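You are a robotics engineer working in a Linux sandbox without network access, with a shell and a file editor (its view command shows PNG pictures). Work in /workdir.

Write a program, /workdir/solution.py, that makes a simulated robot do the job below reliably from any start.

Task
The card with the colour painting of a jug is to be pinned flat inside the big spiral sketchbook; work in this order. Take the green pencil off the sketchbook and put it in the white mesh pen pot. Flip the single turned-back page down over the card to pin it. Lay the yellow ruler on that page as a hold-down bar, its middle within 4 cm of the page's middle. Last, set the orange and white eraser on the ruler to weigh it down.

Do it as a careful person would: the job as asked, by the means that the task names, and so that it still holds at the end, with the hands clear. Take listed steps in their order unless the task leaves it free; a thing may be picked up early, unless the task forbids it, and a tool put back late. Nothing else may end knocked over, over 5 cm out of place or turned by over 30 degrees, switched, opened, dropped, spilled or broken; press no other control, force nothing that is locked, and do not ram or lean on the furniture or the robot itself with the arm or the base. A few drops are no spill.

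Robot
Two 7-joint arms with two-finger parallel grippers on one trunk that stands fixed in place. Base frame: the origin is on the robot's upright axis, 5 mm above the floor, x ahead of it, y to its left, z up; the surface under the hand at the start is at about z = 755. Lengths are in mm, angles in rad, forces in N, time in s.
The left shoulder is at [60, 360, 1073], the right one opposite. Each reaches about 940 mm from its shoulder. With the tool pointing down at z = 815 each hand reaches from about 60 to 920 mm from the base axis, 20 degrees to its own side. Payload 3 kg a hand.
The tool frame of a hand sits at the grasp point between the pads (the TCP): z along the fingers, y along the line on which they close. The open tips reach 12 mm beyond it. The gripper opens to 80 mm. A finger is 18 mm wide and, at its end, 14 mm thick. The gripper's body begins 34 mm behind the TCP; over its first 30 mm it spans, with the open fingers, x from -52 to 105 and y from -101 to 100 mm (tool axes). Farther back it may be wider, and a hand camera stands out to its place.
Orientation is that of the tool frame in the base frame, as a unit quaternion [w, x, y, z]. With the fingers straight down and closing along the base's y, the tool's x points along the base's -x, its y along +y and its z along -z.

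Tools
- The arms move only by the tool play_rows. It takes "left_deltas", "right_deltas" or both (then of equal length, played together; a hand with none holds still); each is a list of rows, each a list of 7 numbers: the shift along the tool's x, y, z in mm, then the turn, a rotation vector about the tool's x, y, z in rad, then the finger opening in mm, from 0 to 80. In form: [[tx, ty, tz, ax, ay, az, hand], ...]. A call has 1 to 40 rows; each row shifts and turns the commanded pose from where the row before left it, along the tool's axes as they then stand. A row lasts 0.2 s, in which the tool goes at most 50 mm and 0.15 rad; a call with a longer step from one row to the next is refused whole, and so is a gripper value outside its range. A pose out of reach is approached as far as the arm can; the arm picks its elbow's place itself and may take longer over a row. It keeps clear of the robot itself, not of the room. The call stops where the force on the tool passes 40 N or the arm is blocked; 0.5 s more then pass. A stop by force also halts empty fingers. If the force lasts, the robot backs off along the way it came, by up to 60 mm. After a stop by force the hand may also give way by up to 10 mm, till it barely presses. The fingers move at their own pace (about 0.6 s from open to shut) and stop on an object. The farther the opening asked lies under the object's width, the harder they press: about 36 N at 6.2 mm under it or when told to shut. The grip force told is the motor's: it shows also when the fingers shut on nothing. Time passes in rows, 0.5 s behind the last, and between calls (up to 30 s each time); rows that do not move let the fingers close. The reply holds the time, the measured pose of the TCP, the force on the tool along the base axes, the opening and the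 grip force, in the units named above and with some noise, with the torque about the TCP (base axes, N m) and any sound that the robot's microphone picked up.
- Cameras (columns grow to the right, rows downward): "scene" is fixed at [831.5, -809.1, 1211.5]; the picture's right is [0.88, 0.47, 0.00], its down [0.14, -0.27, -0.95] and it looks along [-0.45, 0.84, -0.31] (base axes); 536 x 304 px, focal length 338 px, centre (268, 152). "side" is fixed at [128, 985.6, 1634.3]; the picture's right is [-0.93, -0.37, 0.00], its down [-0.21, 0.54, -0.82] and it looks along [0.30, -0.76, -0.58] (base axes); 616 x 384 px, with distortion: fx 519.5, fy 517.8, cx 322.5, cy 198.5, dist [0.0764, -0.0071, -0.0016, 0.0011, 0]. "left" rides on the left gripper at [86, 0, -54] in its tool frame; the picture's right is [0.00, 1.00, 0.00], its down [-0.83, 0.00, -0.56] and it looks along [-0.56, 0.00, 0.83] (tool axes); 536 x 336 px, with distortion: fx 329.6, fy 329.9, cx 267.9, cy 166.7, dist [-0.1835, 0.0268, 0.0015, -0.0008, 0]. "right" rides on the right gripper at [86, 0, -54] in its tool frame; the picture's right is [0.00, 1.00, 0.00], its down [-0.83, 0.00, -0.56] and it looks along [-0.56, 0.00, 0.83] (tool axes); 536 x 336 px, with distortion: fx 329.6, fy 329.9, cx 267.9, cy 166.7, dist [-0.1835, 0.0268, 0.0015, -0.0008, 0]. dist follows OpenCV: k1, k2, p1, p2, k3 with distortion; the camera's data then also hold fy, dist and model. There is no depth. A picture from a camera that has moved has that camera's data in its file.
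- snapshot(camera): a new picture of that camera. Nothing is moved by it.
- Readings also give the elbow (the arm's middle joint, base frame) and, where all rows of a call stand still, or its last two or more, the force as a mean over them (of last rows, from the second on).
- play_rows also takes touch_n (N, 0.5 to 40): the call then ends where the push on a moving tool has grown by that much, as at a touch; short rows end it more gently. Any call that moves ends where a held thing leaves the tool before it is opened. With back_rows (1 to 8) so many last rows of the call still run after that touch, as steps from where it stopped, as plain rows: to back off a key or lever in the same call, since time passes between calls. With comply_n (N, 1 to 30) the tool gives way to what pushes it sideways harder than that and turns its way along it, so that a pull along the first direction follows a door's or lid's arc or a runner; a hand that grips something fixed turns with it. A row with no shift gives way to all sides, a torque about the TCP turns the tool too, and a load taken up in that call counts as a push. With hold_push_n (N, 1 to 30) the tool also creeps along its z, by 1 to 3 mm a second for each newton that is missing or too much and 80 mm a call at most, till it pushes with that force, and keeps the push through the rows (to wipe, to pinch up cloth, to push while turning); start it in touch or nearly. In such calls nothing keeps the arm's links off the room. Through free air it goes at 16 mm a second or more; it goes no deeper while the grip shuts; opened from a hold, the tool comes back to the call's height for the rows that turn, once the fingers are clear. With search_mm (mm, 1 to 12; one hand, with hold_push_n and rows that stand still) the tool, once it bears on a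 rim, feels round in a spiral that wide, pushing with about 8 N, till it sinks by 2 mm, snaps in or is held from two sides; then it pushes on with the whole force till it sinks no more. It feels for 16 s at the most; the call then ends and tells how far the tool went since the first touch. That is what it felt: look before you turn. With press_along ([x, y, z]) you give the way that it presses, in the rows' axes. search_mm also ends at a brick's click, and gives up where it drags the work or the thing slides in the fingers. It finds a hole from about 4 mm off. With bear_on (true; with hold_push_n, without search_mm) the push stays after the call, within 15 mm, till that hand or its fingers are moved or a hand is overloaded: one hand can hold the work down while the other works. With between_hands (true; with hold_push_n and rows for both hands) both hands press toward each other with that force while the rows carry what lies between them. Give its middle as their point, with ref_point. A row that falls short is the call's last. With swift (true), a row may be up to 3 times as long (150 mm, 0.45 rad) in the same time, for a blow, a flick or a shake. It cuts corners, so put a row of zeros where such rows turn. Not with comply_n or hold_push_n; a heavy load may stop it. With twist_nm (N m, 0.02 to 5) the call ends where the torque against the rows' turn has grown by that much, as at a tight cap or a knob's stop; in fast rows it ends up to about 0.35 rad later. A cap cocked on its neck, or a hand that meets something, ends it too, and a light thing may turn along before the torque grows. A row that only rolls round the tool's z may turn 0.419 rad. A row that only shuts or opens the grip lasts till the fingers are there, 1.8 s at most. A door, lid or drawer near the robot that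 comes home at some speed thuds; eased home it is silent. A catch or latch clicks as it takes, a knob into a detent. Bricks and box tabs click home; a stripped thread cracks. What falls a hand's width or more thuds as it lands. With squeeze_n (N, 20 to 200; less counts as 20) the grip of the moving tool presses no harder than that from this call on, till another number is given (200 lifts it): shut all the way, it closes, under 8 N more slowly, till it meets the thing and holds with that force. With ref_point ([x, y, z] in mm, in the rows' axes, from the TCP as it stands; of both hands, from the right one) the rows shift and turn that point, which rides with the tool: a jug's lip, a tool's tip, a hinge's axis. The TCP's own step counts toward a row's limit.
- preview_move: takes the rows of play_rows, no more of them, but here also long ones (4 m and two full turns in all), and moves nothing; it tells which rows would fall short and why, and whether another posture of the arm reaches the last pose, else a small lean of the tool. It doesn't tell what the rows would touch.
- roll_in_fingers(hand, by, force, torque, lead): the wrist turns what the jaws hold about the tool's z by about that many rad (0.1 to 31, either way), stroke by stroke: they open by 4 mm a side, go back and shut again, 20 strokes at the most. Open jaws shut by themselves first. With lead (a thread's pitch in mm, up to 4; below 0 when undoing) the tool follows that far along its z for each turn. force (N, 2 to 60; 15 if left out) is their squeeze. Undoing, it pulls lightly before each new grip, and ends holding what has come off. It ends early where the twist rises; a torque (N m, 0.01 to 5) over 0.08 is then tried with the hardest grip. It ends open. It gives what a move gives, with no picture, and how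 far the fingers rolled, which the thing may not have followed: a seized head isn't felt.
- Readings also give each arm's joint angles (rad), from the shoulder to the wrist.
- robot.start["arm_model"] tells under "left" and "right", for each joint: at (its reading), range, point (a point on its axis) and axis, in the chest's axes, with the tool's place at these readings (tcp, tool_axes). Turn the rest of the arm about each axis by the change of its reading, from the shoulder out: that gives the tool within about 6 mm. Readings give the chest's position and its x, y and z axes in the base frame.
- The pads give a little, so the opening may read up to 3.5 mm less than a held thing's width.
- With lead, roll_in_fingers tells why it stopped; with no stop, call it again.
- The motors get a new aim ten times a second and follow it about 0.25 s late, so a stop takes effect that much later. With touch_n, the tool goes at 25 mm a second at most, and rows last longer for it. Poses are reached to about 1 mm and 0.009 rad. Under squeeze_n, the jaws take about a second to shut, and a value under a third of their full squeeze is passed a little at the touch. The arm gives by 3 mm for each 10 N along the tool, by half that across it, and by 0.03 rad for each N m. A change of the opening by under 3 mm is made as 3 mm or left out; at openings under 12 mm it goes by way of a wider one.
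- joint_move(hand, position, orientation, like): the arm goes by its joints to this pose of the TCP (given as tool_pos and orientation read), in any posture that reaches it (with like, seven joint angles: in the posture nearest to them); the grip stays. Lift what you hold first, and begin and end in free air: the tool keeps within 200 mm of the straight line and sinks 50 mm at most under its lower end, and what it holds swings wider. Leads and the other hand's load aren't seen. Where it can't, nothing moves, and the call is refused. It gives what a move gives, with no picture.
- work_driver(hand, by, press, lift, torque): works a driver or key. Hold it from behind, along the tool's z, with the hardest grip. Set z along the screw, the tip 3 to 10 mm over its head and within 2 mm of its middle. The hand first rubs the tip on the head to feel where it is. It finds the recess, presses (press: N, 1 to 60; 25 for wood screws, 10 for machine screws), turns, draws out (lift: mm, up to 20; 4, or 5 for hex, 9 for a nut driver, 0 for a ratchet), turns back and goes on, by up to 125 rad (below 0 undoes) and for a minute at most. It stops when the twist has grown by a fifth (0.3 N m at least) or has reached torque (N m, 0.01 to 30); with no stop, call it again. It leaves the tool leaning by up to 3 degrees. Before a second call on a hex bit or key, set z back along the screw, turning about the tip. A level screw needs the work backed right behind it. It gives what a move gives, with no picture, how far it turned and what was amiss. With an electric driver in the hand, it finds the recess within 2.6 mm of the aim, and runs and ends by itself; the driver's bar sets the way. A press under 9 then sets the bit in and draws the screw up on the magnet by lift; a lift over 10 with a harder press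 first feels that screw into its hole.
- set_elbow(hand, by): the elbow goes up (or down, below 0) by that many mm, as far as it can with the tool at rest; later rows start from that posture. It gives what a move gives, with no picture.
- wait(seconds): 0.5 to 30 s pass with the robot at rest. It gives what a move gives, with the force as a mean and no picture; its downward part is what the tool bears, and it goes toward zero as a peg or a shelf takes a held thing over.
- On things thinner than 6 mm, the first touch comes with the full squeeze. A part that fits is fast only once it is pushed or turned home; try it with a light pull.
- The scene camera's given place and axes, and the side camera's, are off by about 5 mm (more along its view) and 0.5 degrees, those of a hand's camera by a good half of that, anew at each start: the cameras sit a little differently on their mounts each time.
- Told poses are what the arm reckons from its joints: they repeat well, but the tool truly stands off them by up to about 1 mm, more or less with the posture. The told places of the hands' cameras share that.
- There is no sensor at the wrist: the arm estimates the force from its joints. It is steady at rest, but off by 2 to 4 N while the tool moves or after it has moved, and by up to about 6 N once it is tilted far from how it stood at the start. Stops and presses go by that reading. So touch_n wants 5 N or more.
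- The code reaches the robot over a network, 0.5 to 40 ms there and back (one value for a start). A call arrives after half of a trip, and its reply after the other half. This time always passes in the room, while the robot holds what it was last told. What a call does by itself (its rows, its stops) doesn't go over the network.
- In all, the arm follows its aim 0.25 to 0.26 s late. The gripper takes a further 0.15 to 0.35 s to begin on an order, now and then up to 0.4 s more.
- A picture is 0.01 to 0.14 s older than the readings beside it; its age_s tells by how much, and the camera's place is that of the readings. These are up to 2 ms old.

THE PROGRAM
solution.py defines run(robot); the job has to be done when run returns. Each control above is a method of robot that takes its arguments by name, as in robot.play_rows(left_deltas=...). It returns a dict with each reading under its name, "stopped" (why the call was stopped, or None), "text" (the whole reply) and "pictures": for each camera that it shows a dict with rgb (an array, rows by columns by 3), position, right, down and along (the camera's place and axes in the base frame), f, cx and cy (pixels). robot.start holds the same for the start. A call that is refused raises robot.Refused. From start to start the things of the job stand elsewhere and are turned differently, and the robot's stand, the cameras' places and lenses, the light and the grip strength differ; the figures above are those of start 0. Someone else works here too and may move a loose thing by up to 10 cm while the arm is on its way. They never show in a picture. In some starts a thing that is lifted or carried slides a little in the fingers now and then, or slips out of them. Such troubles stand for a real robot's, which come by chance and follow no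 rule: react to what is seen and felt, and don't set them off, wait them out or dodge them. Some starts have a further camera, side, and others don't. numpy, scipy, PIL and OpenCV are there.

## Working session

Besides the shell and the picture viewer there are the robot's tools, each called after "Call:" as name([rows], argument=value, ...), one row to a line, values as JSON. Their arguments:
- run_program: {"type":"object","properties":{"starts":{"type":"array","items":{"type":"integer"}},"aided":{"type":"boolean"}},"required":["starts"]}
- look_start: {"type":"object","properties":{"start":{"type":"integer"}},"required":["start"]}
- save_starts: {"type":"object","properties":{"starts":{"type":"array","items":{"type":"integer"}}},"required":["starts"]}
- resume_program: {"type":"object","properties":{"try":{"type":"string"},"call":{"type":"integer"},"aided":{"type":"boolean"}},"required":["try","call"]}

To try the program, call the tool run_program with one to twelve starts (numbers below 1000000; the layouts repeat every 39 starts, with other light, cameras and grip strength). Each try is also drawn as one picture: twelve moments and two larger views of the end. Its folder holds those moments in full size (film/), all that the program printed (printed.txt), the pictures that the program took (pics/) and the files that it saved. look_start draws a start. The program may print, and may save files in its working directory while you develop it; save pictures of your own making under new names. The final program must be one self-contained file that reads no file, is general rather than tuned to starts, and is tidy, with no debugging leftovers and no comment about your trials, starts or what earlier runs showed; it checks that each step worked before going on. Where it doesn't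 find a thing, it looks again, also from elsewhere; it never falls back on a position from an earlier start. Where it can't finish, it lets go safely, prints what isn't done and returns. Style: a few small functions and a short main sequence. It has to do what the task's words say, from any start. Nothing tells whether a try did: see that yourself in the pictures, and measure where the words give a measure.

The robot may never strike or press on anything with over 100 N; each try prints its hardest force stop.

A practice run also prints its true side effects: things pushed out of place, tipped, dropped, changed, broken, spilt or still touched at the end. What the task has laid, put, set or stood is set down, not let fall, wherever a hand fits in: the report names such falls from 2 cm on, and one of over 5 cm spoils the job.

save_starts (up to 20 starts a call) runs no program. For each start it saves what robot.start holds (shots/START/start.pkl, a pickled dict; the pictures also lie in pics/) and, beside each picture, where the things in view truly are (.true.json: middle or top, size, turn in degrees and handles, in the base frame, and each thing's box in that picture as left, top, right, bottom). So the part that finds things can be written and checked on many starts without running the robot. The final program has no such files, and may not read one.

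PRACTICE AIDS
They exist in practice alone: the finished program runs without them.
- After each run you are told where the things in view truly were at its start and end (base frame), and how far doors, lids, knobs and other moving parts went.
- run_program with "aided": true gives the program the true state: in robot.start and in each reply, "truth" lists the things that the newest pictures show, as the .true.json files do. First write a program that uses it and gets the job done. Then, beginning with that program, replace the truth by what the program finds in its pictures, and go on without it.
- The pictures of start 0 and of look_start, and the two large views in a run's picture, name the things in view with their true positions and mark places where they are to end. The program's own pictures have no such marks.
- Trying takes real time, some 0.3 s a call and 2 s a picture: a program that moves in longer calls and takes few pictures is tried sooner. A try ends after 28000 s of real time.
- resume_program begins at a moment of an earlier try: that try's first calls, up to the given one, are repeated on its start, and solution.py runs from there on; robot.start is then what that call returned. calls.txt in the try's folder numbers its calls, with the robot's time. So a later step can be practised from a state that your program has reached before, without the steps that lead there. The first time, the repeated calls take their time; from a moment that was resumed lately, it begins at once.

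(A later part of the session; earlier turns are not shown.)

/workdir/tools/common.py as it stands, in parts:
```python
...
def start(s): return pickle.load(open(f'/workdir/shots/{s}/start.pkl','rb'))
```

View /workdir/out/m1.png

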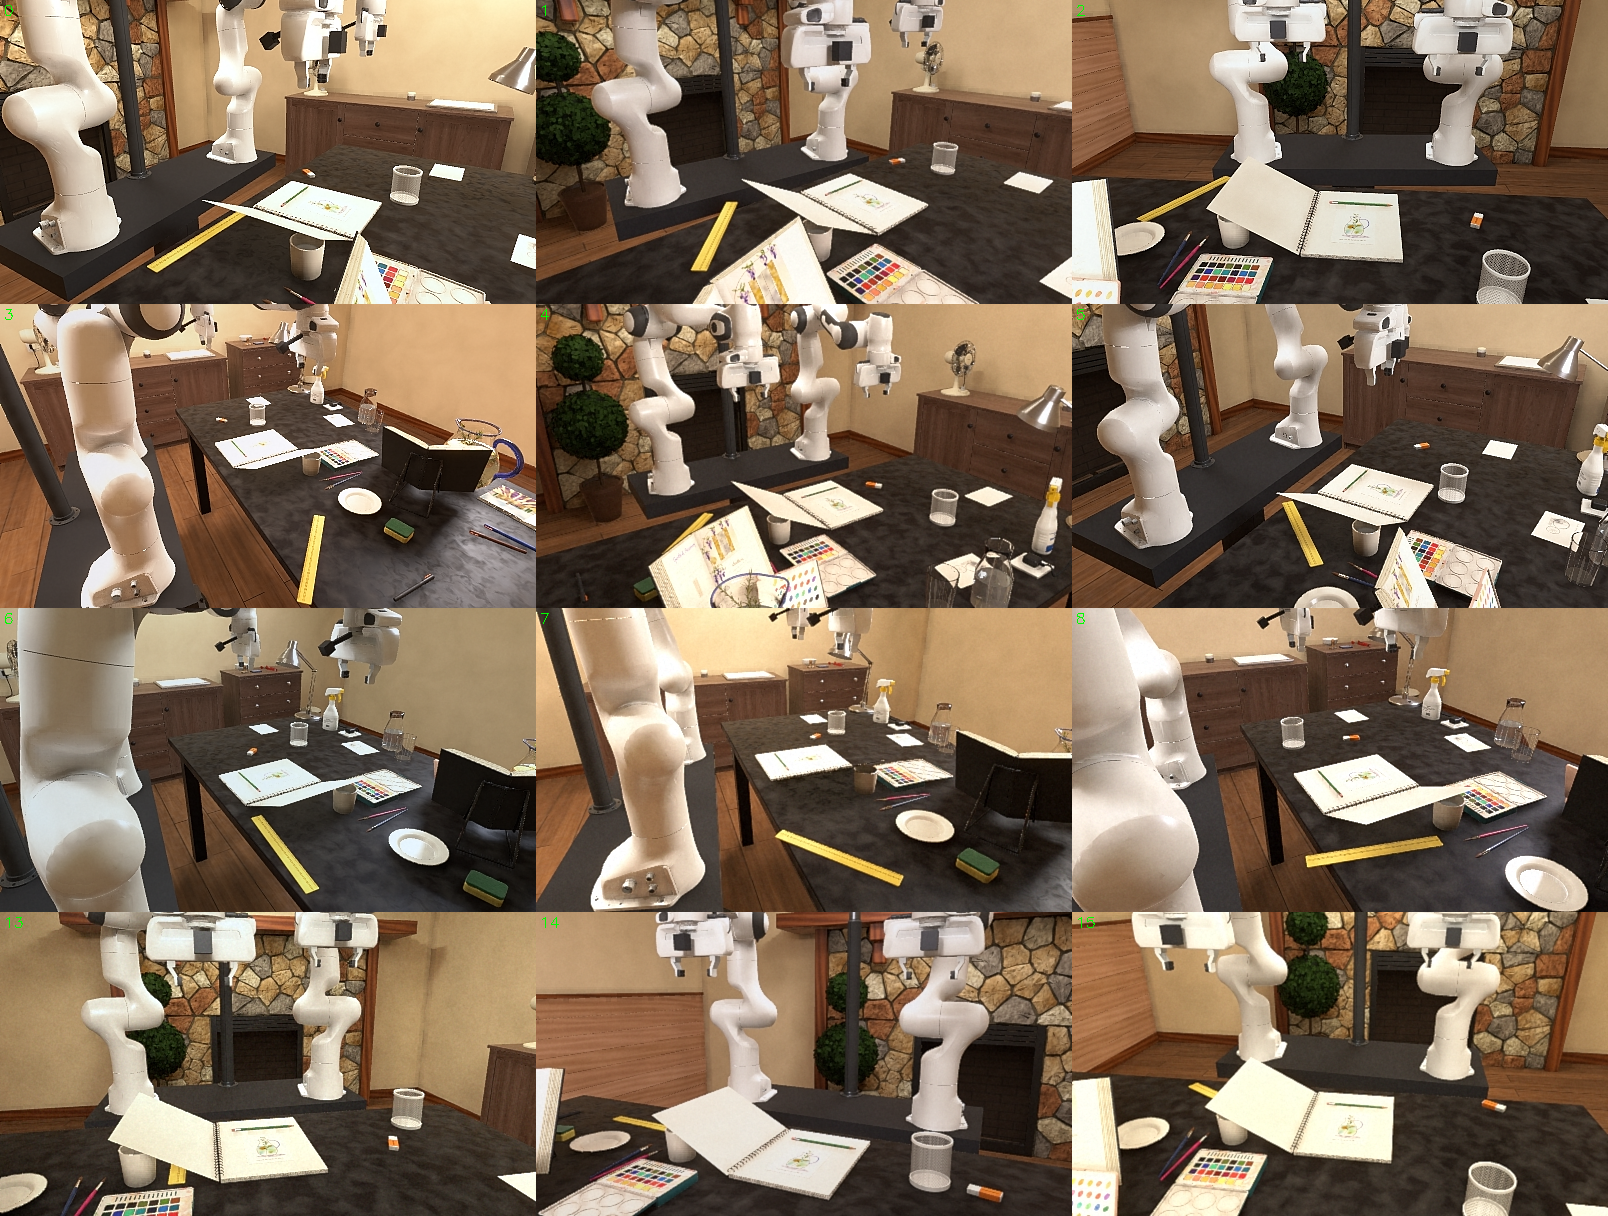

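View /workdir/out/m.png

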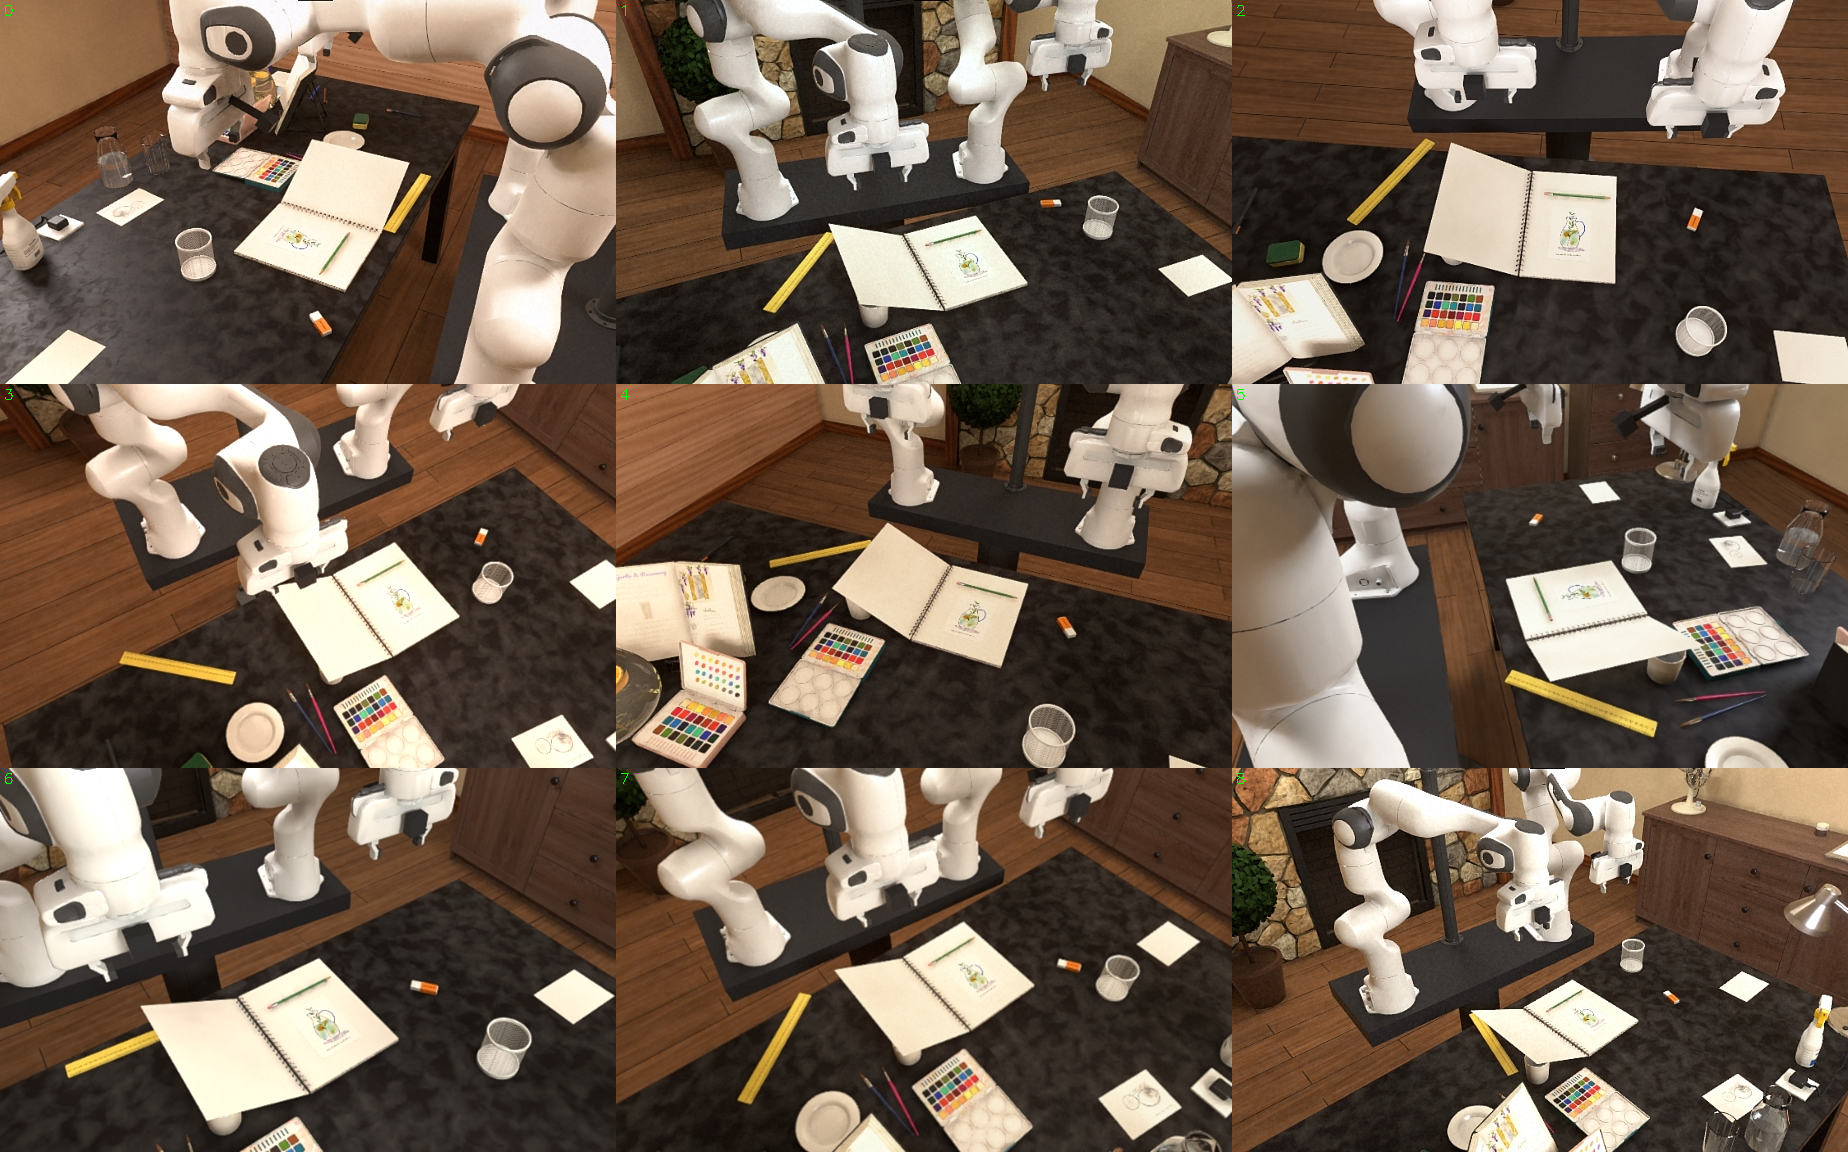

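```bash
cd /workdir; cat > tools/devlib.py <<'E'
import pickle, time
import numpy as np
import cv2
from scipy.spatial.transform import Rotation as Rot

DOWN = np.diag([-1.0, 1.0, -1.0])
def rot(axis, deg):
    a=np.asarray(axis,float); return Rot.from_rotvec(a/np.linalg.norm(a)*np.radians(deg)).as_matrix()
X,Y,Z=np.eye(3)
class Dev:
    def __init__(s, robot):
        s.r=robot; s.last=robot.start; s.grip={h:min(80.,s.last[h+'_grip_width']) for h in('left','right')}; s.n=0
        s.T={}; s.note(robot.start)
    def note(s,rep):
        if 'left_tool_pos' in rep: s.last=rep
        t=rep.get('truth')
        if t:
            for x in (t['things'] if isinstance(t,dict) else t): s.T[x['name']]=x
        return rep
    def pose(s,h):
        w,x,y,z=s.last[h+'_orientation']
        return np.array(s.last[h+'_tool_pos'],float), Rot.from_quat([x,y,z,w]).as_matrix()
    def rows(s,h,way,step=40,turn=0.13):
        p,R=s.pose(h); out=[]
        for p1,R1 in way:
            p1=np.asarray(p1,float)
            rv=Rot.from_matrix(R.T@R1).as_rotvec()
            n=max(1,int(np.ceil(max(np.linalg.norm(p1-p)/step,np.linalg.norm(rv)/turn))))
            d=(p1-p)/n; dR=Rot.from_rotvec(rv/n).as_matrix()
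            for i in range(n):
                out.append([*map(float,R.T@d),*map(float,rv/n),float(s.grip[h])]); R=R@dR
            p=p1
        return out
    def go(s,h,p=None,R=None,grip=None,step=40,way=None,**kw):
        if grip is not None: s.grip[h]=grip
        p0,R0=s.pose(h)
        rows=s.rows(h,way or [(p0 if p is None else p,R0 if R is None else R)],step)
        for i in range(0,len(rows),40):
            rep=s.note(s.r.play_rows(**{h+'_deltas':rows[i:i+40]},**kw))
            if rep['stopped']: break
        print('go',h,'t',rep['time_s'],'aim',None if p is None else np.round(p,1),'at',rep[h+'_tool_pos'],'F',rep[h+'_force'],'w',rep[h+'_grip_width'],rep[h+'_gripper_force'],'q',np.round(rep[h+'_joint angles'],2),'stop',rep['stopped'])
        return rep
    def snap(s,c,tag=''):
        rep=s.note(s.r.snapshot(camera=c)); pic=rep['pictures'][c]
        pickle.dump({'pic':dict(pic),'truth':dict(s.T),'read':{k:v for k,v in s.last.items() if k not in('pictures',)}},open(f'snap{s.n:02d}_{c}_{tag}.pkl','wb')); s.n+=1
        return pic
E
cat tools/devlib.py > solution.py; cat >> solution.py <<'E'
def run(robot):
    d=Dev(robot)
    print(type(robot.start.get('truth')), list(d.T))
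    t=time.time()
    rep=d.go('left',[430,280,1200],rot(Y,20)@DOWN)
    print(rep['text']); print(list(rep), list(rep['pictures']), time.time()-t)
    rep=d.go('right',[430,-280,1200],rot(Y,20)@DOWN)
    d.snap('left','survey'); d.snap('right','survey')
    rep=robot.snapshot(camera='scene'); print(list(rep), rep['text'])
    rep=robot.preview_move(left_deltas=d.rows('left',[([900,-300,800],DOWN)],step=300,turn=1)); print({k:v for k,v in rep.items() if k!='pictures'})
    rep=robot.preview_move(left_deltas=d.rows('left',[([500,100,800],DOWN)],step=300,turn=1)); print({k:v for k,v in rep.items() if k!='pictures'})
    pc=d.T['pencil']; c=np.array(pc['centre']); R=rot(Z,pc['yaw']-180)@DOWN
    d.go('left',c+[0,45,150],R); d.snap('left','pencil')
    d.go('left',c+[0,45,150],R)
    d.go('left',c+[0,45,150],R,grip=0); d.go('left'); d.snap('left','shut')
    d.snap('side'); d.snap('scene')
    pg=d.T['top sketchbook page']; h=np.array(pg['handles'][0])
    d.go('right',h+[0,-20,90],rot(Z,90)@DOWN); d.snap('right','handle')
E
```

```text
(no output)
```

Call:
run_program(starts=[0], aided=true)

```text
start 0: the program ran to its end; ended at 13 s after 17 calls; force stops 0; side effects: none; picture: runs/003_start0/film.png
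truly, at the start (base frame, mm): pencil middle [455.0, 60.0, 772.0], turned 85.0 degrees; pen pot middle [748.0, 224.0, 804.0], turned 3.0 degrees; top sketchbook page middle [516.0, -175.0, 817.0], turned to 151.7 degrees (shut 0.0, open 178.0); ruler middle [341.0, -243.0, 757.0], turned 84.0 degrees; spiral sketchbook middle [534.0, 38.0, 765.0], turned 85.0 degrees; eraser middle [409.0, 278.0, 761.0], turned -40.0 degrees; rinse cup middle [616.0, -244.0, 793.0], turned 85.0 degrees; used olive paint pan middle [732.0, -228.0, 770.0], turned -95.0 degrees; used sepia paint pan middle [731.0, -247.0, 770.0], turned -95.0 degrees; used umber paint pan middle [734.0, -210.0, 770.0], turned -95.0 degrees; used slate paint pan middle [729.0, -265.0, 770.0], turned -95.0 degrees; used sap green paint pan middle [736.0, -191.0, 770.0], turned -95.0 degrees; used black paint pan middle [728.0, -284.0, 770.0], turned -95.0 degrees; used sienna paint pan middle [737.0, -173.0, 770.0], turned -95.0 degrees; used turquoise paint pan middle [753.0, -230.0, 770.0], turned -95.0 degrees; used mint green paint pan middle [752.0, -248.0, 770.0], turned -95.0 degrees
truly, at the end (base frame, mm): pencil middle [455.0, 60.0, 772.0], turned 85.0 degrees; pen pot middle [748.0, 224.0, 804.0], turned 3.0 degrees; top sketchbook page middle [516.0, -175.0, 817.0], turned to 151.7 degrees (shut 0.0, open 178.0); ruler middle [341.0, -243.0, 757.0], turned 84.0 degrees; spiral sketchbook middle [534.0, 38.0, 765.0], turned 85.0 degrees; eraser middle [409.0, 278.0, 761.0], turned -40.0 degrees; rinse cup middle [616.0, -244.0, 793.0], turned 85.0 degrees; painted jug card middle [564.0, 41.0, 768.0], turned 85.0 degrees; round paint brush middle [689.0, -336.0, 759.0], turned 167.0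 degrees; wash brush middle [676.0, -365.0, 759.0], turned -180.0 degrees; used black paint pan middle [728.0, -284.0, 770.0], turned -95.0 degrees; used slate paint pan middle [729.0, -265.0, 770.0], turned -95.0 degrees; used sepia paint pan middle [731.0, -247.0, 770.0], turned -95.0 degrees; used deep green paint pan middle [748.0, -285.0, 770.0], turned -95.0 degrees; used cobalt paint pan middle [750.0, -267.0, 770.0], turned -95.0 degrees; used olive paint pan middle [732.0, -228.0, 770.0], turned -95.0 degrees
truly, parts that move: top sketchbook page turns from 0 (shut) to 178 (open) degrees: 151.7 at the start, 151.7 to 151.7 on the way, 151.7 at the end
name': 'pen pot', 'centre': [748.0, 224.0, 804.0], 'size': [80.0, 80.0, 98.0], 'yaw': 3.0, 'tilt': 0, 'foot_top_z': [755.0, 853.0]}, {'name': 'top sketchbook page', 'centre': [516.0, -175.0, 817.0], 'handles': [[630.0, -286.0, 872.0]], 'moves': 'turns', 'axis': [1.0, -0.08, 0.0], 'pivot': [525.0, -72.0, 765.0], 'now': 151.7, 'shut_open': [0.0, 178.0]}, {'name': 'ruler', 'centre': [341.0, -243.0, 757.0], 'size': [312.0, 34.0, 3.0], 'yaw': 84.0, 'tilt': 0, 'foot_top_z': [755.0, 758.0]}, {'name': 'spiral sketchbook', 'centre': [534.0, 38.0, 765.0], 'size': [240.0, 305.0, 19.0], 'yaw': 85.0, 'tilt': 0, 'foot_top_z': [755.0, 774.0]}, {'name': 'eraser', 'centre': [409.0, 278.0, 761.0], 'size': [62.0, 22.0, 12.0], 'yaw': -40.0, 'tilt': 0, 'foot_top_z': [755.0, 767.0]}]}
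{'stopped': None, 'text': 'every row is in reach', 'every row is in reach': '', 'truth': [{'name': 'pencil', 'centre': [455.0, 60.0, 772.0], 'size': [172.0, 8.0, 8.0], 'yaw': 85.0, 'tilt': 0, 'foot_top_z': [768.0, 775.0]}, {'name': 'pen pot', 'centre': [748.0, 224.0, 804.0], 'size': [80.0, 80.0, 98.0], 'yaw': 3.0, 'tilt': 0, 'foot_top_z': [755.0, 853.0]}, {'name': 'top sketchbook page', 'centre': [516.0, -175.0, 817.0], 'handles': [[630.0, -286.0, 872.0]], 'moves': 'turns', 'axis': [1.0, -0.08, 0.0], 'pivot': [525.0, -72.0, 765.0], 'now': 151.7, 'shut_open': [0.0, 178.0]}, {'name': 'ruler', 'centre': [341.0, -243.0, 757.0], 'size': [312.0, 34.0, 3.0], 'yaw': 84.0, 'tilt': 0, 'foot_top_z': [755.0, 758.0]}, {'name': 'spiral sketchbook', 'centre': [534.0, 38.0, 765.0], 'size': [240.0, 305.0, 19.0], 'yaw': 85.0, 'tilt': 0, 'foot_top_z': [755.0, 774.0]}, {'name': 'eraser', 'centre': [409.0, 278.0, 761.0], 'size': [62.0, 22.0, 12.0], 'yaw': -40.0, 'tilt': 0, 'foot_top_z': [755.0, 767.0]}]}
go left t 6.5 aim [455. 105. 922.] at [454.9, 104.8, 920.9] F [-0.5, 3.3, -0.3] w 80.0 0.1 q [ 0.36  0.02  0.21  2.49 -0.01  0.64 -1.08] stop None
go left t 7.3 aim [455. 105. 922.] at [455.1, 105.2, 922.3] F [-0.4, 2.8, 0.8] w 80.0 0.0 q [ 0.36  0.01  0.21  2.49 -0.    0.64 -1.08] stop None
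go left t 8.5 aim [455. 105. 922.] at [455.2, 105.1, 922.0] F [0.2, 2.5, -0.4] w 0.0 28.0 q [ 0.36  0.01  0.21  2.49 -0.01  0.63 -1.08] stop None
go left t 9.3 aim None at [455.1, 105.1, 922.1] F [0.2, 2.4, -0.5] w 0.0 28.0 q [ 0.36  0.01  0.21  2.49 -0.01  0.63 -1.08] stop None
go right t 12.6 aim [ 630. -306.  962.] at [630.0, -304.7, 962.2] F [-1.7, -0.8, -0.2] w 80.0 0.0 q [ 0.13  0.21 -0.04  2.1   0.01  0.84 -1.49] stop None
```

```bash
cd /workdir; ls runs/003_start0 runs/003_start0/*/ ; cut -c1-900 runs/003_start0/printed.txt | grep -v "^{'stopped" | head -60; grep -o "^{'stopped.\{400\}" runs/003_start0/printed.txt; cut -c1-200 runs/003_start0/calls.txt
```

```text
runs/003_start0:
calls.txt
film
film.png
pics
printed.txt
snap00_left_survey.pkl
snap01_right_survey.pkl
snap02_left_pencil.pkl
snap03_left_shut.pkl
snap04_side_.pkl
snap05_scene_.pkl
snap06_right_handle.pkl
solution.py

runs/003_start0/film/:
00_0s.png
01_0s.png
02_3s.png
03_3s.png
04_3s.png
05_9s.png
06_9s.png
07_9s.png
08_9s.png
09_9s.png
10_13s.png
11_13s.png

runs/003_start0/pics/:
000_left.json
000_left.png
000_right.json
000_right.png
000_scene.json
000_scene.png
000_side.json
000_side.png
003_left.json
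003_left.png
004_right.json
004_right.png
005_scene.json
005_scene.png
009_left.json
009_left.png
014_left.json
014_left.png
015_side.json
015_side.png
016_scene.json
016_scene.png
018_right.json
018_right.png
<class 'list'> ['pencil', 'pen pot', 'top sketchbook page', 'ruler', 'spiral sketchbook', 'eraser', 'rinse cup', 'used olive paint pan', 'used sepia paint pan', 'used umber paint pan', 'used slate paint pan', 'used sap green paint pan', 'used black paint pan', 'used sienna paint pan', 'used turquoise paint pan', 'used mint green paint pan']
go left t 1.4 aim [ 430  280 1200] at [430.2, 280.0, 1200.4] F [0.2, 5.0, -0.8] w 80.0 0.1 q [ 0.06 -0.34  0.1   2.05  0.09  1.77  0.15] stop None
time_s: 1.4
left_tool_pos: [430.2, 280.0, 1200.4]
left_orientation: [-0.174, -0.002, 0.985, 0.0]
left_force: [0.2, 5.0, -0.8]
left_moment: [-0.29, 0.25, 0.02]
left_grip_width: 80.0
left_gripper_force: 0.1
left_joint angles: [0.061, -0.34, 0.096, 2.054, 0.086, 1.772, 0.152]
left_elbow: [32.1, 353.9, 1397.9]
right_tool_pos: [607.4, -220.3, 1154.5]
right_orientation: [0.0, 0.0, 1.0, 0.0]
right_force: [0.1, -0.6, -0.1]
right_moment: [0.04, -0.04, -0.05]
right_grip_width: 80.0
right_gripper_force: 0.1
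right_joint angles: [0.161, 0.007, 0.089, 1.843, 0.0, 1.29, 0.25]
right_elbow: [142.1, -339.1, 1388.1]
left joints allow a turn about the tool's z of: [4.014, -2.094]
chest position: [0.2, -0.1, 1072.9]
chest axes: [[1.0, 0.0001, -0.0002], [-0.0001, 1.0, 0.0], [0.0002, 0.0, 1.0]]
['stopped', 'text', 'time_s', 'left_tool_pos', 'left_orientation', 'left_force', 'left_moment', 'left_grip_width', 'left_gripper_force', 'left_joint angles', 'left_elbow', 'right_tool_pos', 'right_orientation', 'right_force', 'right_moment', 'right_grip_width', 'right_gripper_force', 'right_joint angles', 'right_elbow', "left joints allow a turn about the tool's z of", 'chest position', 'chest axes', 'truth', 'pictures'] [] 1.0655159950256348
go right t 3.1 aim [ 430 -280 1200] at [429.3, -280.0, 1200.1] F [-0.8, -1.2, 0.0] w 80.0 0.0 q [ 0.13 -0.34  0.04  2.06  0.07  1.76  0.17] stop None
['stopped', 'text', 'taken', 'truth', 'pictures'] taken
go left t 6.5 aim [455. 105. 922.] at [454.9, 104.8, 920.9] F [-0.5, 3.3, -0.3] w 80.0 0.1 q [ 0.36  0.02  0.21  2.49 -0.01  0.64 -1.08] stop None
go left t 7.3 aim [455. 105. 922.] at [455.1, 105.2, 922.3] F [-0.4, 2.8, 0.8] w 80.0 0.0 q [ 0.36  0.01  0.21  2.49 -0.    0.64 -1.08] stop None
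go left t 8.5 aim [455. 105. 922.] at [455.2, 105.1, 922.0] F [0.2, 2.5, -0.4] w 0.0 28.0 q [ 0.36  0.01  0.21  2.49 -0.01  0.63 -1.08] stop None
go left t 9.3 aim None at [455.1, 105.1, 922.1] F [0.2, 2.4, -0.5] w 0.0 28.0 q [ 0.36  0.01  0.21  2.49 -0.01  0.63 -1.08] stop None
go right t 12.6 aim [ 630. -306.  962.] at [630.0, -304.7, 962.2] F [-1.7, -0.8, -0.2] w 80.0 0.0 q [ 0.13  0.21 -0.04  2.1   0.01  0.84 -1.49] stop None
{'stopped': None, 'text': 'left hand would fall short: row 2, 3 (row 2: the arm is stretched; short by 62.0 mm and 0.017 rad; no clear posture reaches the last pose from here)', 'left hand would fall short': 'row 2, 3 (row 2: the arm is stretched; short by 62.0 mm and 0.017 rad; no clear posture reaches the last pose from here)', 'truth': [{'name': 'pencil', 'centre': [455.0, 60.0, 772.0], 'size': [172.0, 
{'stopped': None, 'text': 'every row is in reach', 'every row is in reach': '', 'truth': [{'name': 'pencil', 'centre': [455.0, 60.0, 772.0], 'size': [172.0, 8.0, 8.0], 'yaw': 85.0, 'tilt': 0, 'foot_top_z': [768.0, 775.0]}, {'name': 'pen pot', 'centre': [748.0, 224.0, 804.0], 'size': [80.0, 80.0, 98.0], 'yaw': 3.0, 'tilt': 0, 'foot_top_z': [755.0, 853.0]}, {'name': 'top sketchbook page', 'centre': [516.0, -
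1 1.4 s play_rows
2 3.1 s play_rows
3 3.1 s snapshot
4 3.2 s snapshot
5 3.2 s snapshot
6 3.3 s preview_move
7 3.3 s preview_move
8 6.5 s play_rows
9 6.5 s snapshot
10 7.3 s play_rows
11 8.5 s play_rows
12 9.3 s play_rows
13 9.3 s snapshot
14 9.3 s snapshot
15 9.4 s snapshot
16 12.6 s play_rows
17 12.6 s snapshot
```

View /workdir/runs/003_start0/film.png

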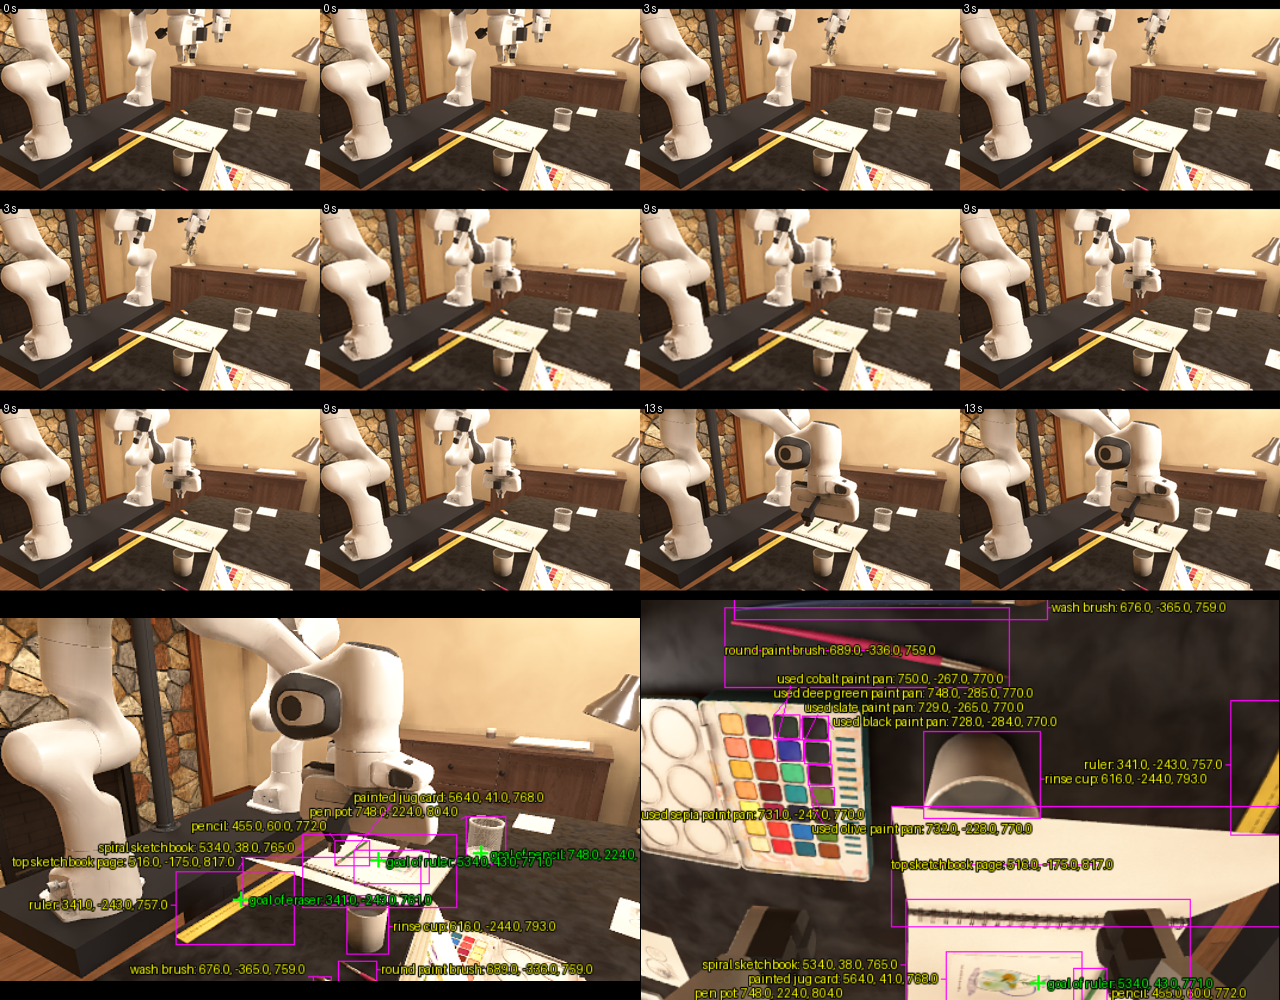

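```bash
cd /workdir; cat > tools/tile.py <<'E'
import sys,cv2,numpy as np,os
cols=int(sys.argv[1]); sc=float(sys.argv[2]); t=[]
for f in sys.argv[3:]:
    im=cv2.imread(f); k=min(536/im.shape[1],336/im.shape[0])*sc
    im=cv2.resize(im,None,fx=k,fy=k,interpolation=cv2.INTER_CUBIC if k>1 else cv2.INTER_AREA)
    o=np.zeros((int(336*sc)+1,int(536*sc)+1,3),np.uint8); o[:im.shape[0],:im.shape[1]]=im
    cv2.putText(o,os.path.basename(f)[:-4],(3,13),0,0.45,(0,255,0)); t.append(o)
while len(t)%cols: t.append(t[0]*0)
cv2.imwrite('out/m.png',np.vstack([np.hstack(t[i:i+cols]) for i in range(0,len(t),cols)]))
E
python3 tools/tile.py 2 1.4 runs/003_start0/pics/{003_left,004_right,009_left,014_left,015_side,016_scene}.png
```

```text
(no output)
```

View /workdir/out/m.png

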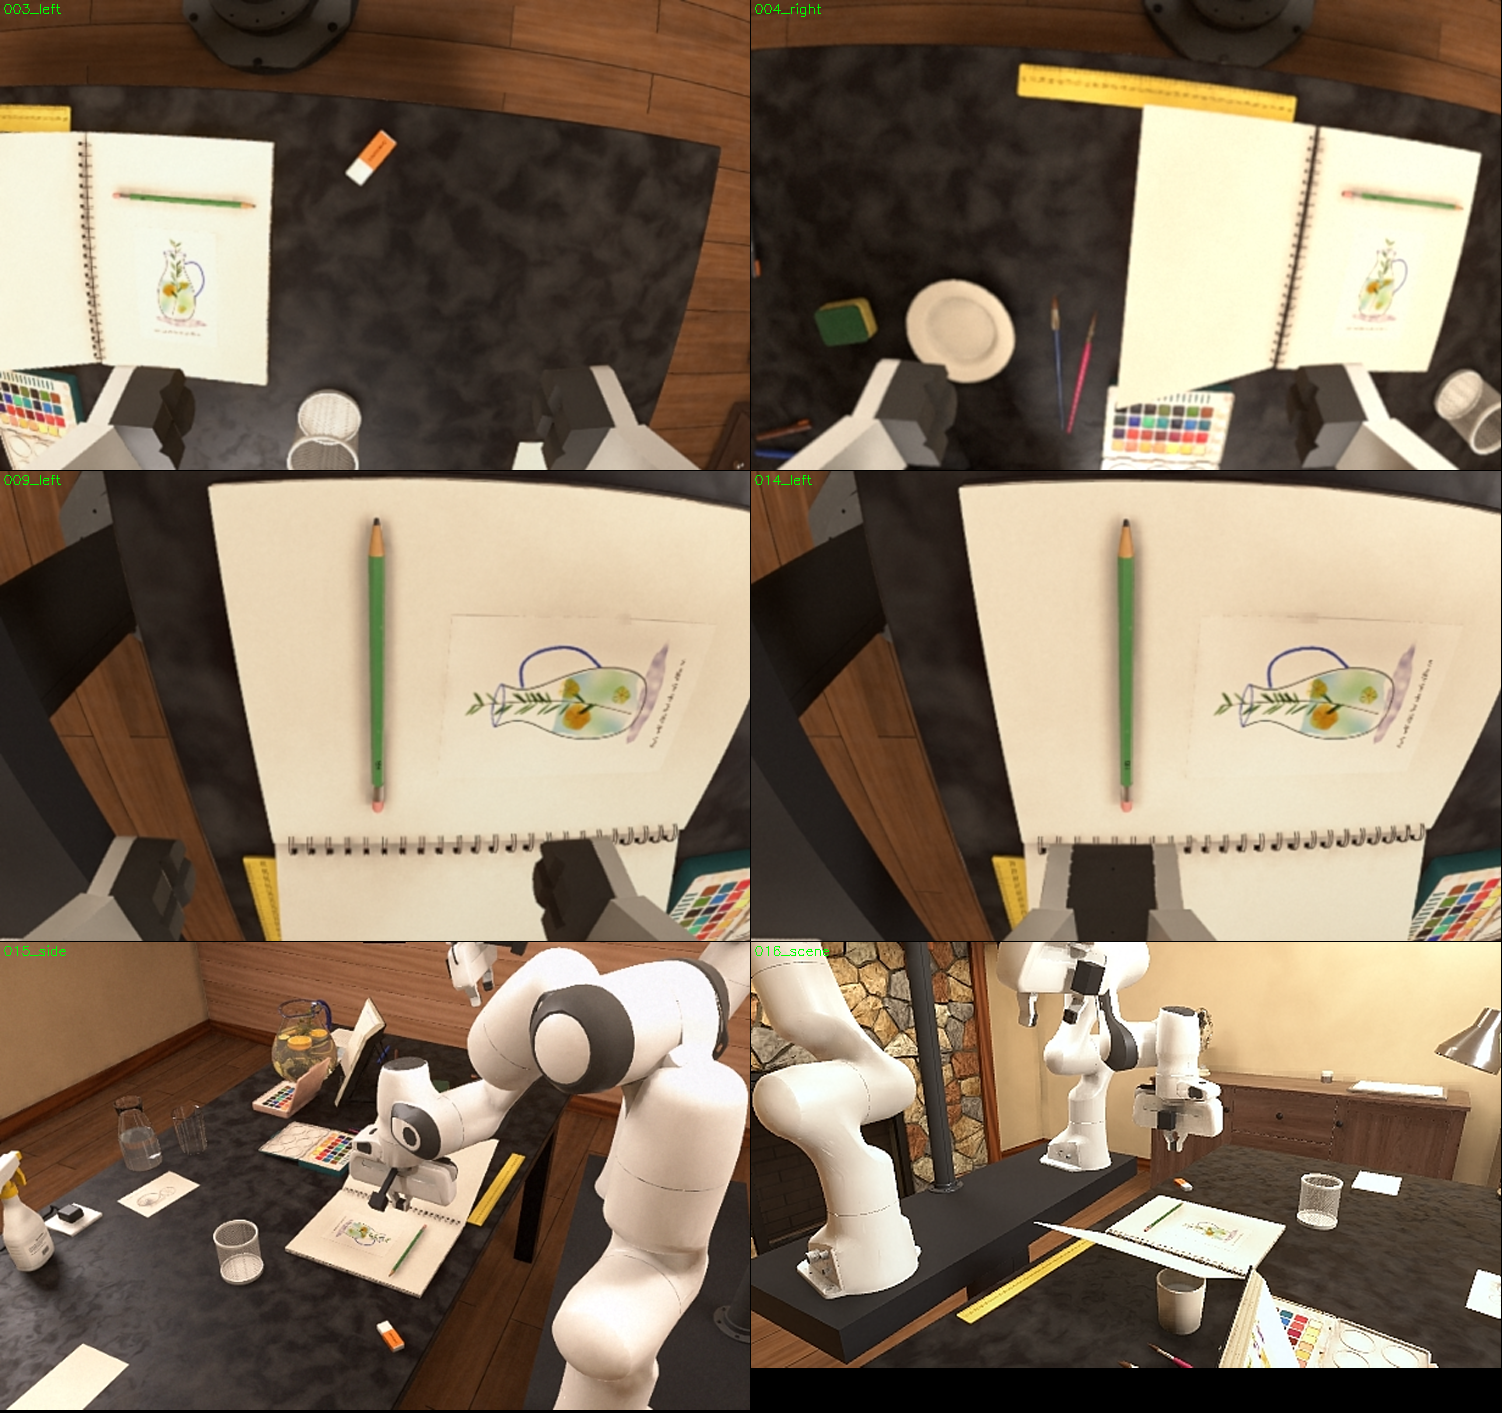

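```bash
cd /workdir; cat > tools/aided.py <<'E'
import pickle, time
import numpy as np
import cv2
from scipy.spatial.transform import Rotation as Rot

DOWN = np.diag([-1.0, 1.0, -1.0])
UP = np.array([0, 0, 1.0])
T = {}
N = [0]
def note(rep):
    for x in rep.get('truth') or []: T[x['name']] = x
    return rep
def heading(deg): return np.array([np.cos(np.radians(deg)), np.sin(np.radians(deg)), 0.0])
def wrap(a): return (a + 180) % 360 - 180
def pose(p, yaw=0, pitch=0, roll=0): return np.array([*p, yaw, pitch, roll], float)
def axes(P): return Rot.from_euler('ZYX', [P[3], -P[4], P[5]], degrees=True).as_matrix() @ DOWN
def shifted(P, d): return P + np.r_[d, 0, 0, 0]
def placing(tool_point, at, *angles):
    P = pose(at, *angles)
    return shifted(P, -axes(P) @ np.array(tool_point, float))
CAM = np.array([86, 0, -54.]); CAMDIR = np.array([-0.5625, 0, 0.8268])
def viewing(at, dist, yaw=0, pitch=0): return placing(CAM + dist * CAMDIR, at, yaw, pitch)

class Arm:
    def __init__(s, robot, side):
        s.robot, s.side, s.rep, s.yaw = robot, side, robot.start, 0.0
        s.grip = 80.0
    def read(s, k): return s.rep[s.side + '_' + k]
    @property
    def pose(s):
        w, x, y, z = s.read('orientation')
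        a = Rot.from_matrix(Rot.from_quat([x, y, z, w]).as_matrix() @ DOWN).as_euler('ZYX', degrees=True)
        return pose(s.read('tool_pos'), s.yaw + wrap(a[0] - s.yaw), -a[1], a[2])
    def rows(s, way, step=40, turn=7):
        out, a = [], s.pose
        for b in way:
            n = int(max(np.linalg.norm((b - a)[:3]) / step, np.abs(b - a)[3:].sum() / turn)) + 1
            pts = np.linspace(a, b, n + 1)
            for p, q in zip(pts, pts[1:]):
                R = axes(p)
                out.append([*map(float, R.T @ (q - p)[:3]), *map(float, Rot.from_matrix(R.T @ axes(q)).as_rotvec()), float(s.grip)])
            a = b
        return out
    def reaches(s, *way):
        r = s.robot.preview_move(**{s.side + '_deltas': s.rows(way, 150, 30)})
        print('   preview', s.side, np.round(way[-1]), r['text'][:200])
        return 'fall short' not in r['text']
    def move(s, *way, grip=None, step=40, turn=7, **kw):
        if grip is not None: s.grip = grip
        way = way or [s.pose]
        rows = s.rows(way, step, turn)
        for i in range(0, len(rows), 40):
            s.rep = note(s.robot.play_rows(**{s.side + '_deltas': rows[i:i + 40]}, **kw))
            if s.rep['stopped']: break
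        s.yaw = way[-1][3]
        extra = {k: v for k, v in s.rep.items() if not k.startswith(('left', 'right', 'chest')) and k not in ('stopped', 'text', 'time_s', 'truth', 'pictures')}
        print(s.side[0], 't', s.rep['time_s'], 'aim', np.round(way[-1], 1).tolist(), 'err', np.round(s.pose - way[-1], 1).tolist(), 'F', s.read('force'), 'w', s.read('grip_width'), s.read('gripper_force'), 'q', np.round(s.read('joint angles'), 1).tolist(), 'el', round(s.read('elbow')[2]), s.rep['stopped'] or '', extra or '')
        return s.rep['stopped']
    def snap(s, tag, cam=None):
        cam = cam or s.side
        rep = note(s.robot.snapshot(camera=cam)); pic = rep['pictures'][cam]
        pickle.dump({'pic': dict(pic), 'truth': dict(T), 'pose': s.pose, 'w': s.read('grip_width')}, open(f'snap{N[0]:02d}_{cam}_{tag}.pkl', 'wb')); N[0] += 1
        return pic
def show(n): print('     TRUE', n, {k: v for k, v in T[n].items() if k in ('centre', 'yaw', 'tilt', 'foot_top_z', 'now')})
def C(n): return np.array(T[n]['centre'])

def touch(arm, P, below=4):
    arm.move(shifted(P, 6 * UP), step=25)
    arm.move(shifted(P, -below * UP), step=1.0, touch_n=5)
    z = arm.pose[2]; print('   touched at', z - P[2])
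    Q = P.copy(); Q[2] = z + 0.6
    arm.move(Q); arm.move(Q)
    return Q

def run(robot):
    note(robot.start)
    L, R = Arm(robot, 'left'), Arm(robot, 'right')
    table = T['spiral sketchbook']['foot_top_z'][0]
    L.move(pose([440, 300, 1210], 0, -12)); R.move(pose([420, -150, 1180], 0, -20))
    L.snap('survey'); R.snap('survey')
    # pencil
    for i in range(3):
        c = C('pencil'); yaw = wrap(T['pencil']['yaw'] - 180)
        L.move(viewing(c, 230, yaw, -15), grip=26); L.snap('pencil')
        if np.linalg.norm(C('pencil') - c) < 3: break
        print('MOVED pencil')
    g = c + 55 * heading(yaw); g[2] = table + 13
    G = touch(L, placing([-9, 0, 12], g + 6 * heading(yaw), yaw, -15))
    L.move(G, grip=0); L.snap('pencilgrip'); show('pencil')
    L.move(shifted(G, 100 * UP)); L.snap('pencilheld'); show('pencil')
    ax = axes(G); tip = ax.T @ (c - 86 * heading(yaw) - G[:3]); tip[1] = 0
    pot = C('pen pot'); pot[2] = table
    az = np.degrees(np.arctan2(pot[1] - 360, pot[0] - 60)); dist = np.hypot(pot[1] - 360, pot[0] - 60)
    h0 = az - np.interp(dist, [380, 650], [65, 0])
    for h in [h0, h0 - 15, h0 + 15, h0 - 30]:
        end = placing(tip, pot + 6 * UP - 17 * heading(h), h, 55)
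        top = placing(tip, pot + 125 * UP + 5 * heading(h), h, 55)
        mid = pose((L.pose[:3] + top[:3]) / 2 + 60 * UP, (h + yaw) / 2, 15)
        if L.reaches(mid, top, end): break
    eye = np.array([min(pot[0] - 60, 640), min(pot[1] - 380, 40), 1130]); d = pot + 110 * UP - eye
    R.move(placing(CAM, eye, np.degrees(np.arctan2(d[1], d[0])), np.degrees(np.arctan2(np.hypot(*d[:2]), -d[2])) - 34))
    R.snap('pot')
    L.move(mid, top); L.move(top); R.snap('overpot'); L.snap('overpot'); show('pencil'); show('pen pot')
    dd = C('pen pot') - pot; dd[2] = 0
    if np.linalg.norm(dd) > 3: print('MOVED pot'); top = shifted(top, dd); end = shifted(end, dd); L.move(top)
    L.move(end, step=15); R.snap('inpot'); L.snap('inpot', 'scene'); show('pencil'); show('pen pot')
    L.move(end, grip=40); L.snap('released'); show('pencil')
    back = shifted(end, -50 * axes(end)[:, 2])
    L.move(back, shifted(back, 150 * UP), viewing(pot + 80 * UP, 330, az, 0)); L.snap('potted'); R.snap('potted'); show('pencil'); show('pen pot')
    # page
    homeL, homeR = pose([400, 420, 1180], 0, -12), pose([400, -420, 1180], 0, -12)
    L.move(homeL)
    pg = T['top sketchbook page']; hinge = np.array(pg['pivot']); psi = T['spiral sketchbook']['yaw'] - 90
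    R.move(viewing(hinge - 60 * heading(psi + 90), 480, 0, -20)); R.snap('book')
    u, v = heading(psi), heading(psi + 90)
    s_end = -115 if (pot - hinge) @ u > -20 or (pot - hinge) @ v > 440 else 125
    def fork(th):
        s = np.interp(th, [40, 140], [s_end, -100])
        e = hinge + s * u + 231 * (np.cos(np.radians(th)) * v + np.sin(np.radians(th)) * UP)
        return placing([0, np.interp(th, [75, 105], [22, -22]), 12 - np.interp(th, [4, 40, 110, 152], [12, 20, 20, 26])], e, psi, 0, np.interp(th, [30, 90, 150], [-22, 0, 28]))
    arc = [fork(t) for t in np.linspace(152.4, 4, 20)]
    entry = shifted(arc[0], -14 * axes(arc[0])[:, 1]); above = shifted(entry, -70 * axes(entry)[:, 2])
    out = shifted(arc[-1], 14 * v)
    ok = {a.side: a.reaches(above, entry, *arc[::3], out) for a in (L, R)}
    A = R if (hinge[1] < -20 and ok['right']) or not ok['left'] else L
    if A is L: R.move(homeR)
    A.move(shifted(above, 60 * UP), above, grip=44); A.snap('edge'); A.move(entry, step=15); A.snap('entry'); show('top sketchbook page')
    for k in range(0, 20, 5):
        A.move(*arc[k:k + 5], step=20); A.snap('arc'); A.snap('arc', 'scene'); show('top sketchbook page')
    A.move(out, step=4); A.snap('out'); show('top sketchbook page')
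    A.move(shifted(out, 60 * UP), shifted(out, 200 * UP - 60 * v)); show('spiral sketchbook')
    mid = hinge + 115.5 * v
    A.move(viewing(mid, 420, 0, -20), grip=80); A.snap('shut'); show('top sketchbook page')
    if A is L: L.move(homeL)
    # ruler
    R.move(pose([400, -380, 1200], 0, -20)); R.snap('rulersurvey')
    for i in range(3):
        c = C('ruler'); yaw = (T['ruler']['yaw'] + 95) % 180 - 95
        R.move(viewing(c - 15 * heading(yaw), 380, yaw, -25), grip=60); R.snap('ruler')
        R.move(pose(c + 110 * UP, yaw)); R.snap('rulernear')
        if np.linalg.norm(C('ruler') - c) < 3: break
        print('MOVED ruler')
    G = touch(R, pose([c[0], c[1], table + 12], yaw)); R.snap('rulerdown')
    R.move(G, grip=0); R.move(shifted(G, 110 * UP)); R.snap('rulerheld'); show('ruler')
    P = pose([mid[0], mid[1], G[2] + 14], psi)
    R.move(shifted(P, 96 * UP)); R.snap('rulerover'); show('ruler')
    P = touch(R, P); R.move(P, grip=55); R.move(shifted(P, 100 * UP), viewing(mid, 420, 0, -20)); R.snap('rulerlaid'); show('ruler')
    R.move(homeR)
    # eraser
    L.move(pose([420, 380, 1200], 0, -15), grip=80); L.snap('erasersurvey')
    for i in range(3):
        c = C('eraser'); y0 = T['eraser']['yaw']
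        def cost(k):
            y = wrap(y0 + 90 * k + 60) - 60; d = pot - c
            a, b = d @ heading(y), abs(d @ heading(y + 90))
            gap = min(np.hypot(max(abs(a) - 32, 0), max(b - 102, 0)), np.hypot(max(a - 52, -a - 120, 0), max(b - 25, 0))) - 40
            return -min(gap, 40) + 10 * (k % 2) + abs(y + 30) / 20
        k = min(range(4), key=cost); yaw = wrap(y0 + 90 * k + 60) - 60
        L.move(pose(c + 190 * UP, yaw), grip=80 if k % 2 else 46); L.snap('eraser')
        L.move(pose(c + 70 * UP, yaw)); L.snap('erasernear')
        if np.linalg.norm(C('eraser') - c) < 3: break
        print('MOVED eraser'); L.move(pose(c + 190 * UP, yaw))
    G = pose([c[0], c[1], table + 14.5], yaw)
    L.move(G, step=15); L.move(G, grip=0); L.move(shifted(G, 190 * UP)); L.snap('eraserheld'); show('eraser')
    r = C('ruler'); P = pose([r[0], r[1], G[2] + 17], psi - 90 * (k % 2))
    L.move(shifted(P, 173 * UP), shifted(P, 80 * UP)); L.snap('eraserover')
    P = touch(L, P); L.move(P, grip=80 if k % 2 else 46); L.move(shifted(P, 100 * UP), viewing(mid, 420, 0, -20)); L.snap('done'); show('eraser'); show('ruler')
    L.move(homeL)
E
cp tools/aided.py solution.py
```

```text
(no output)
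```

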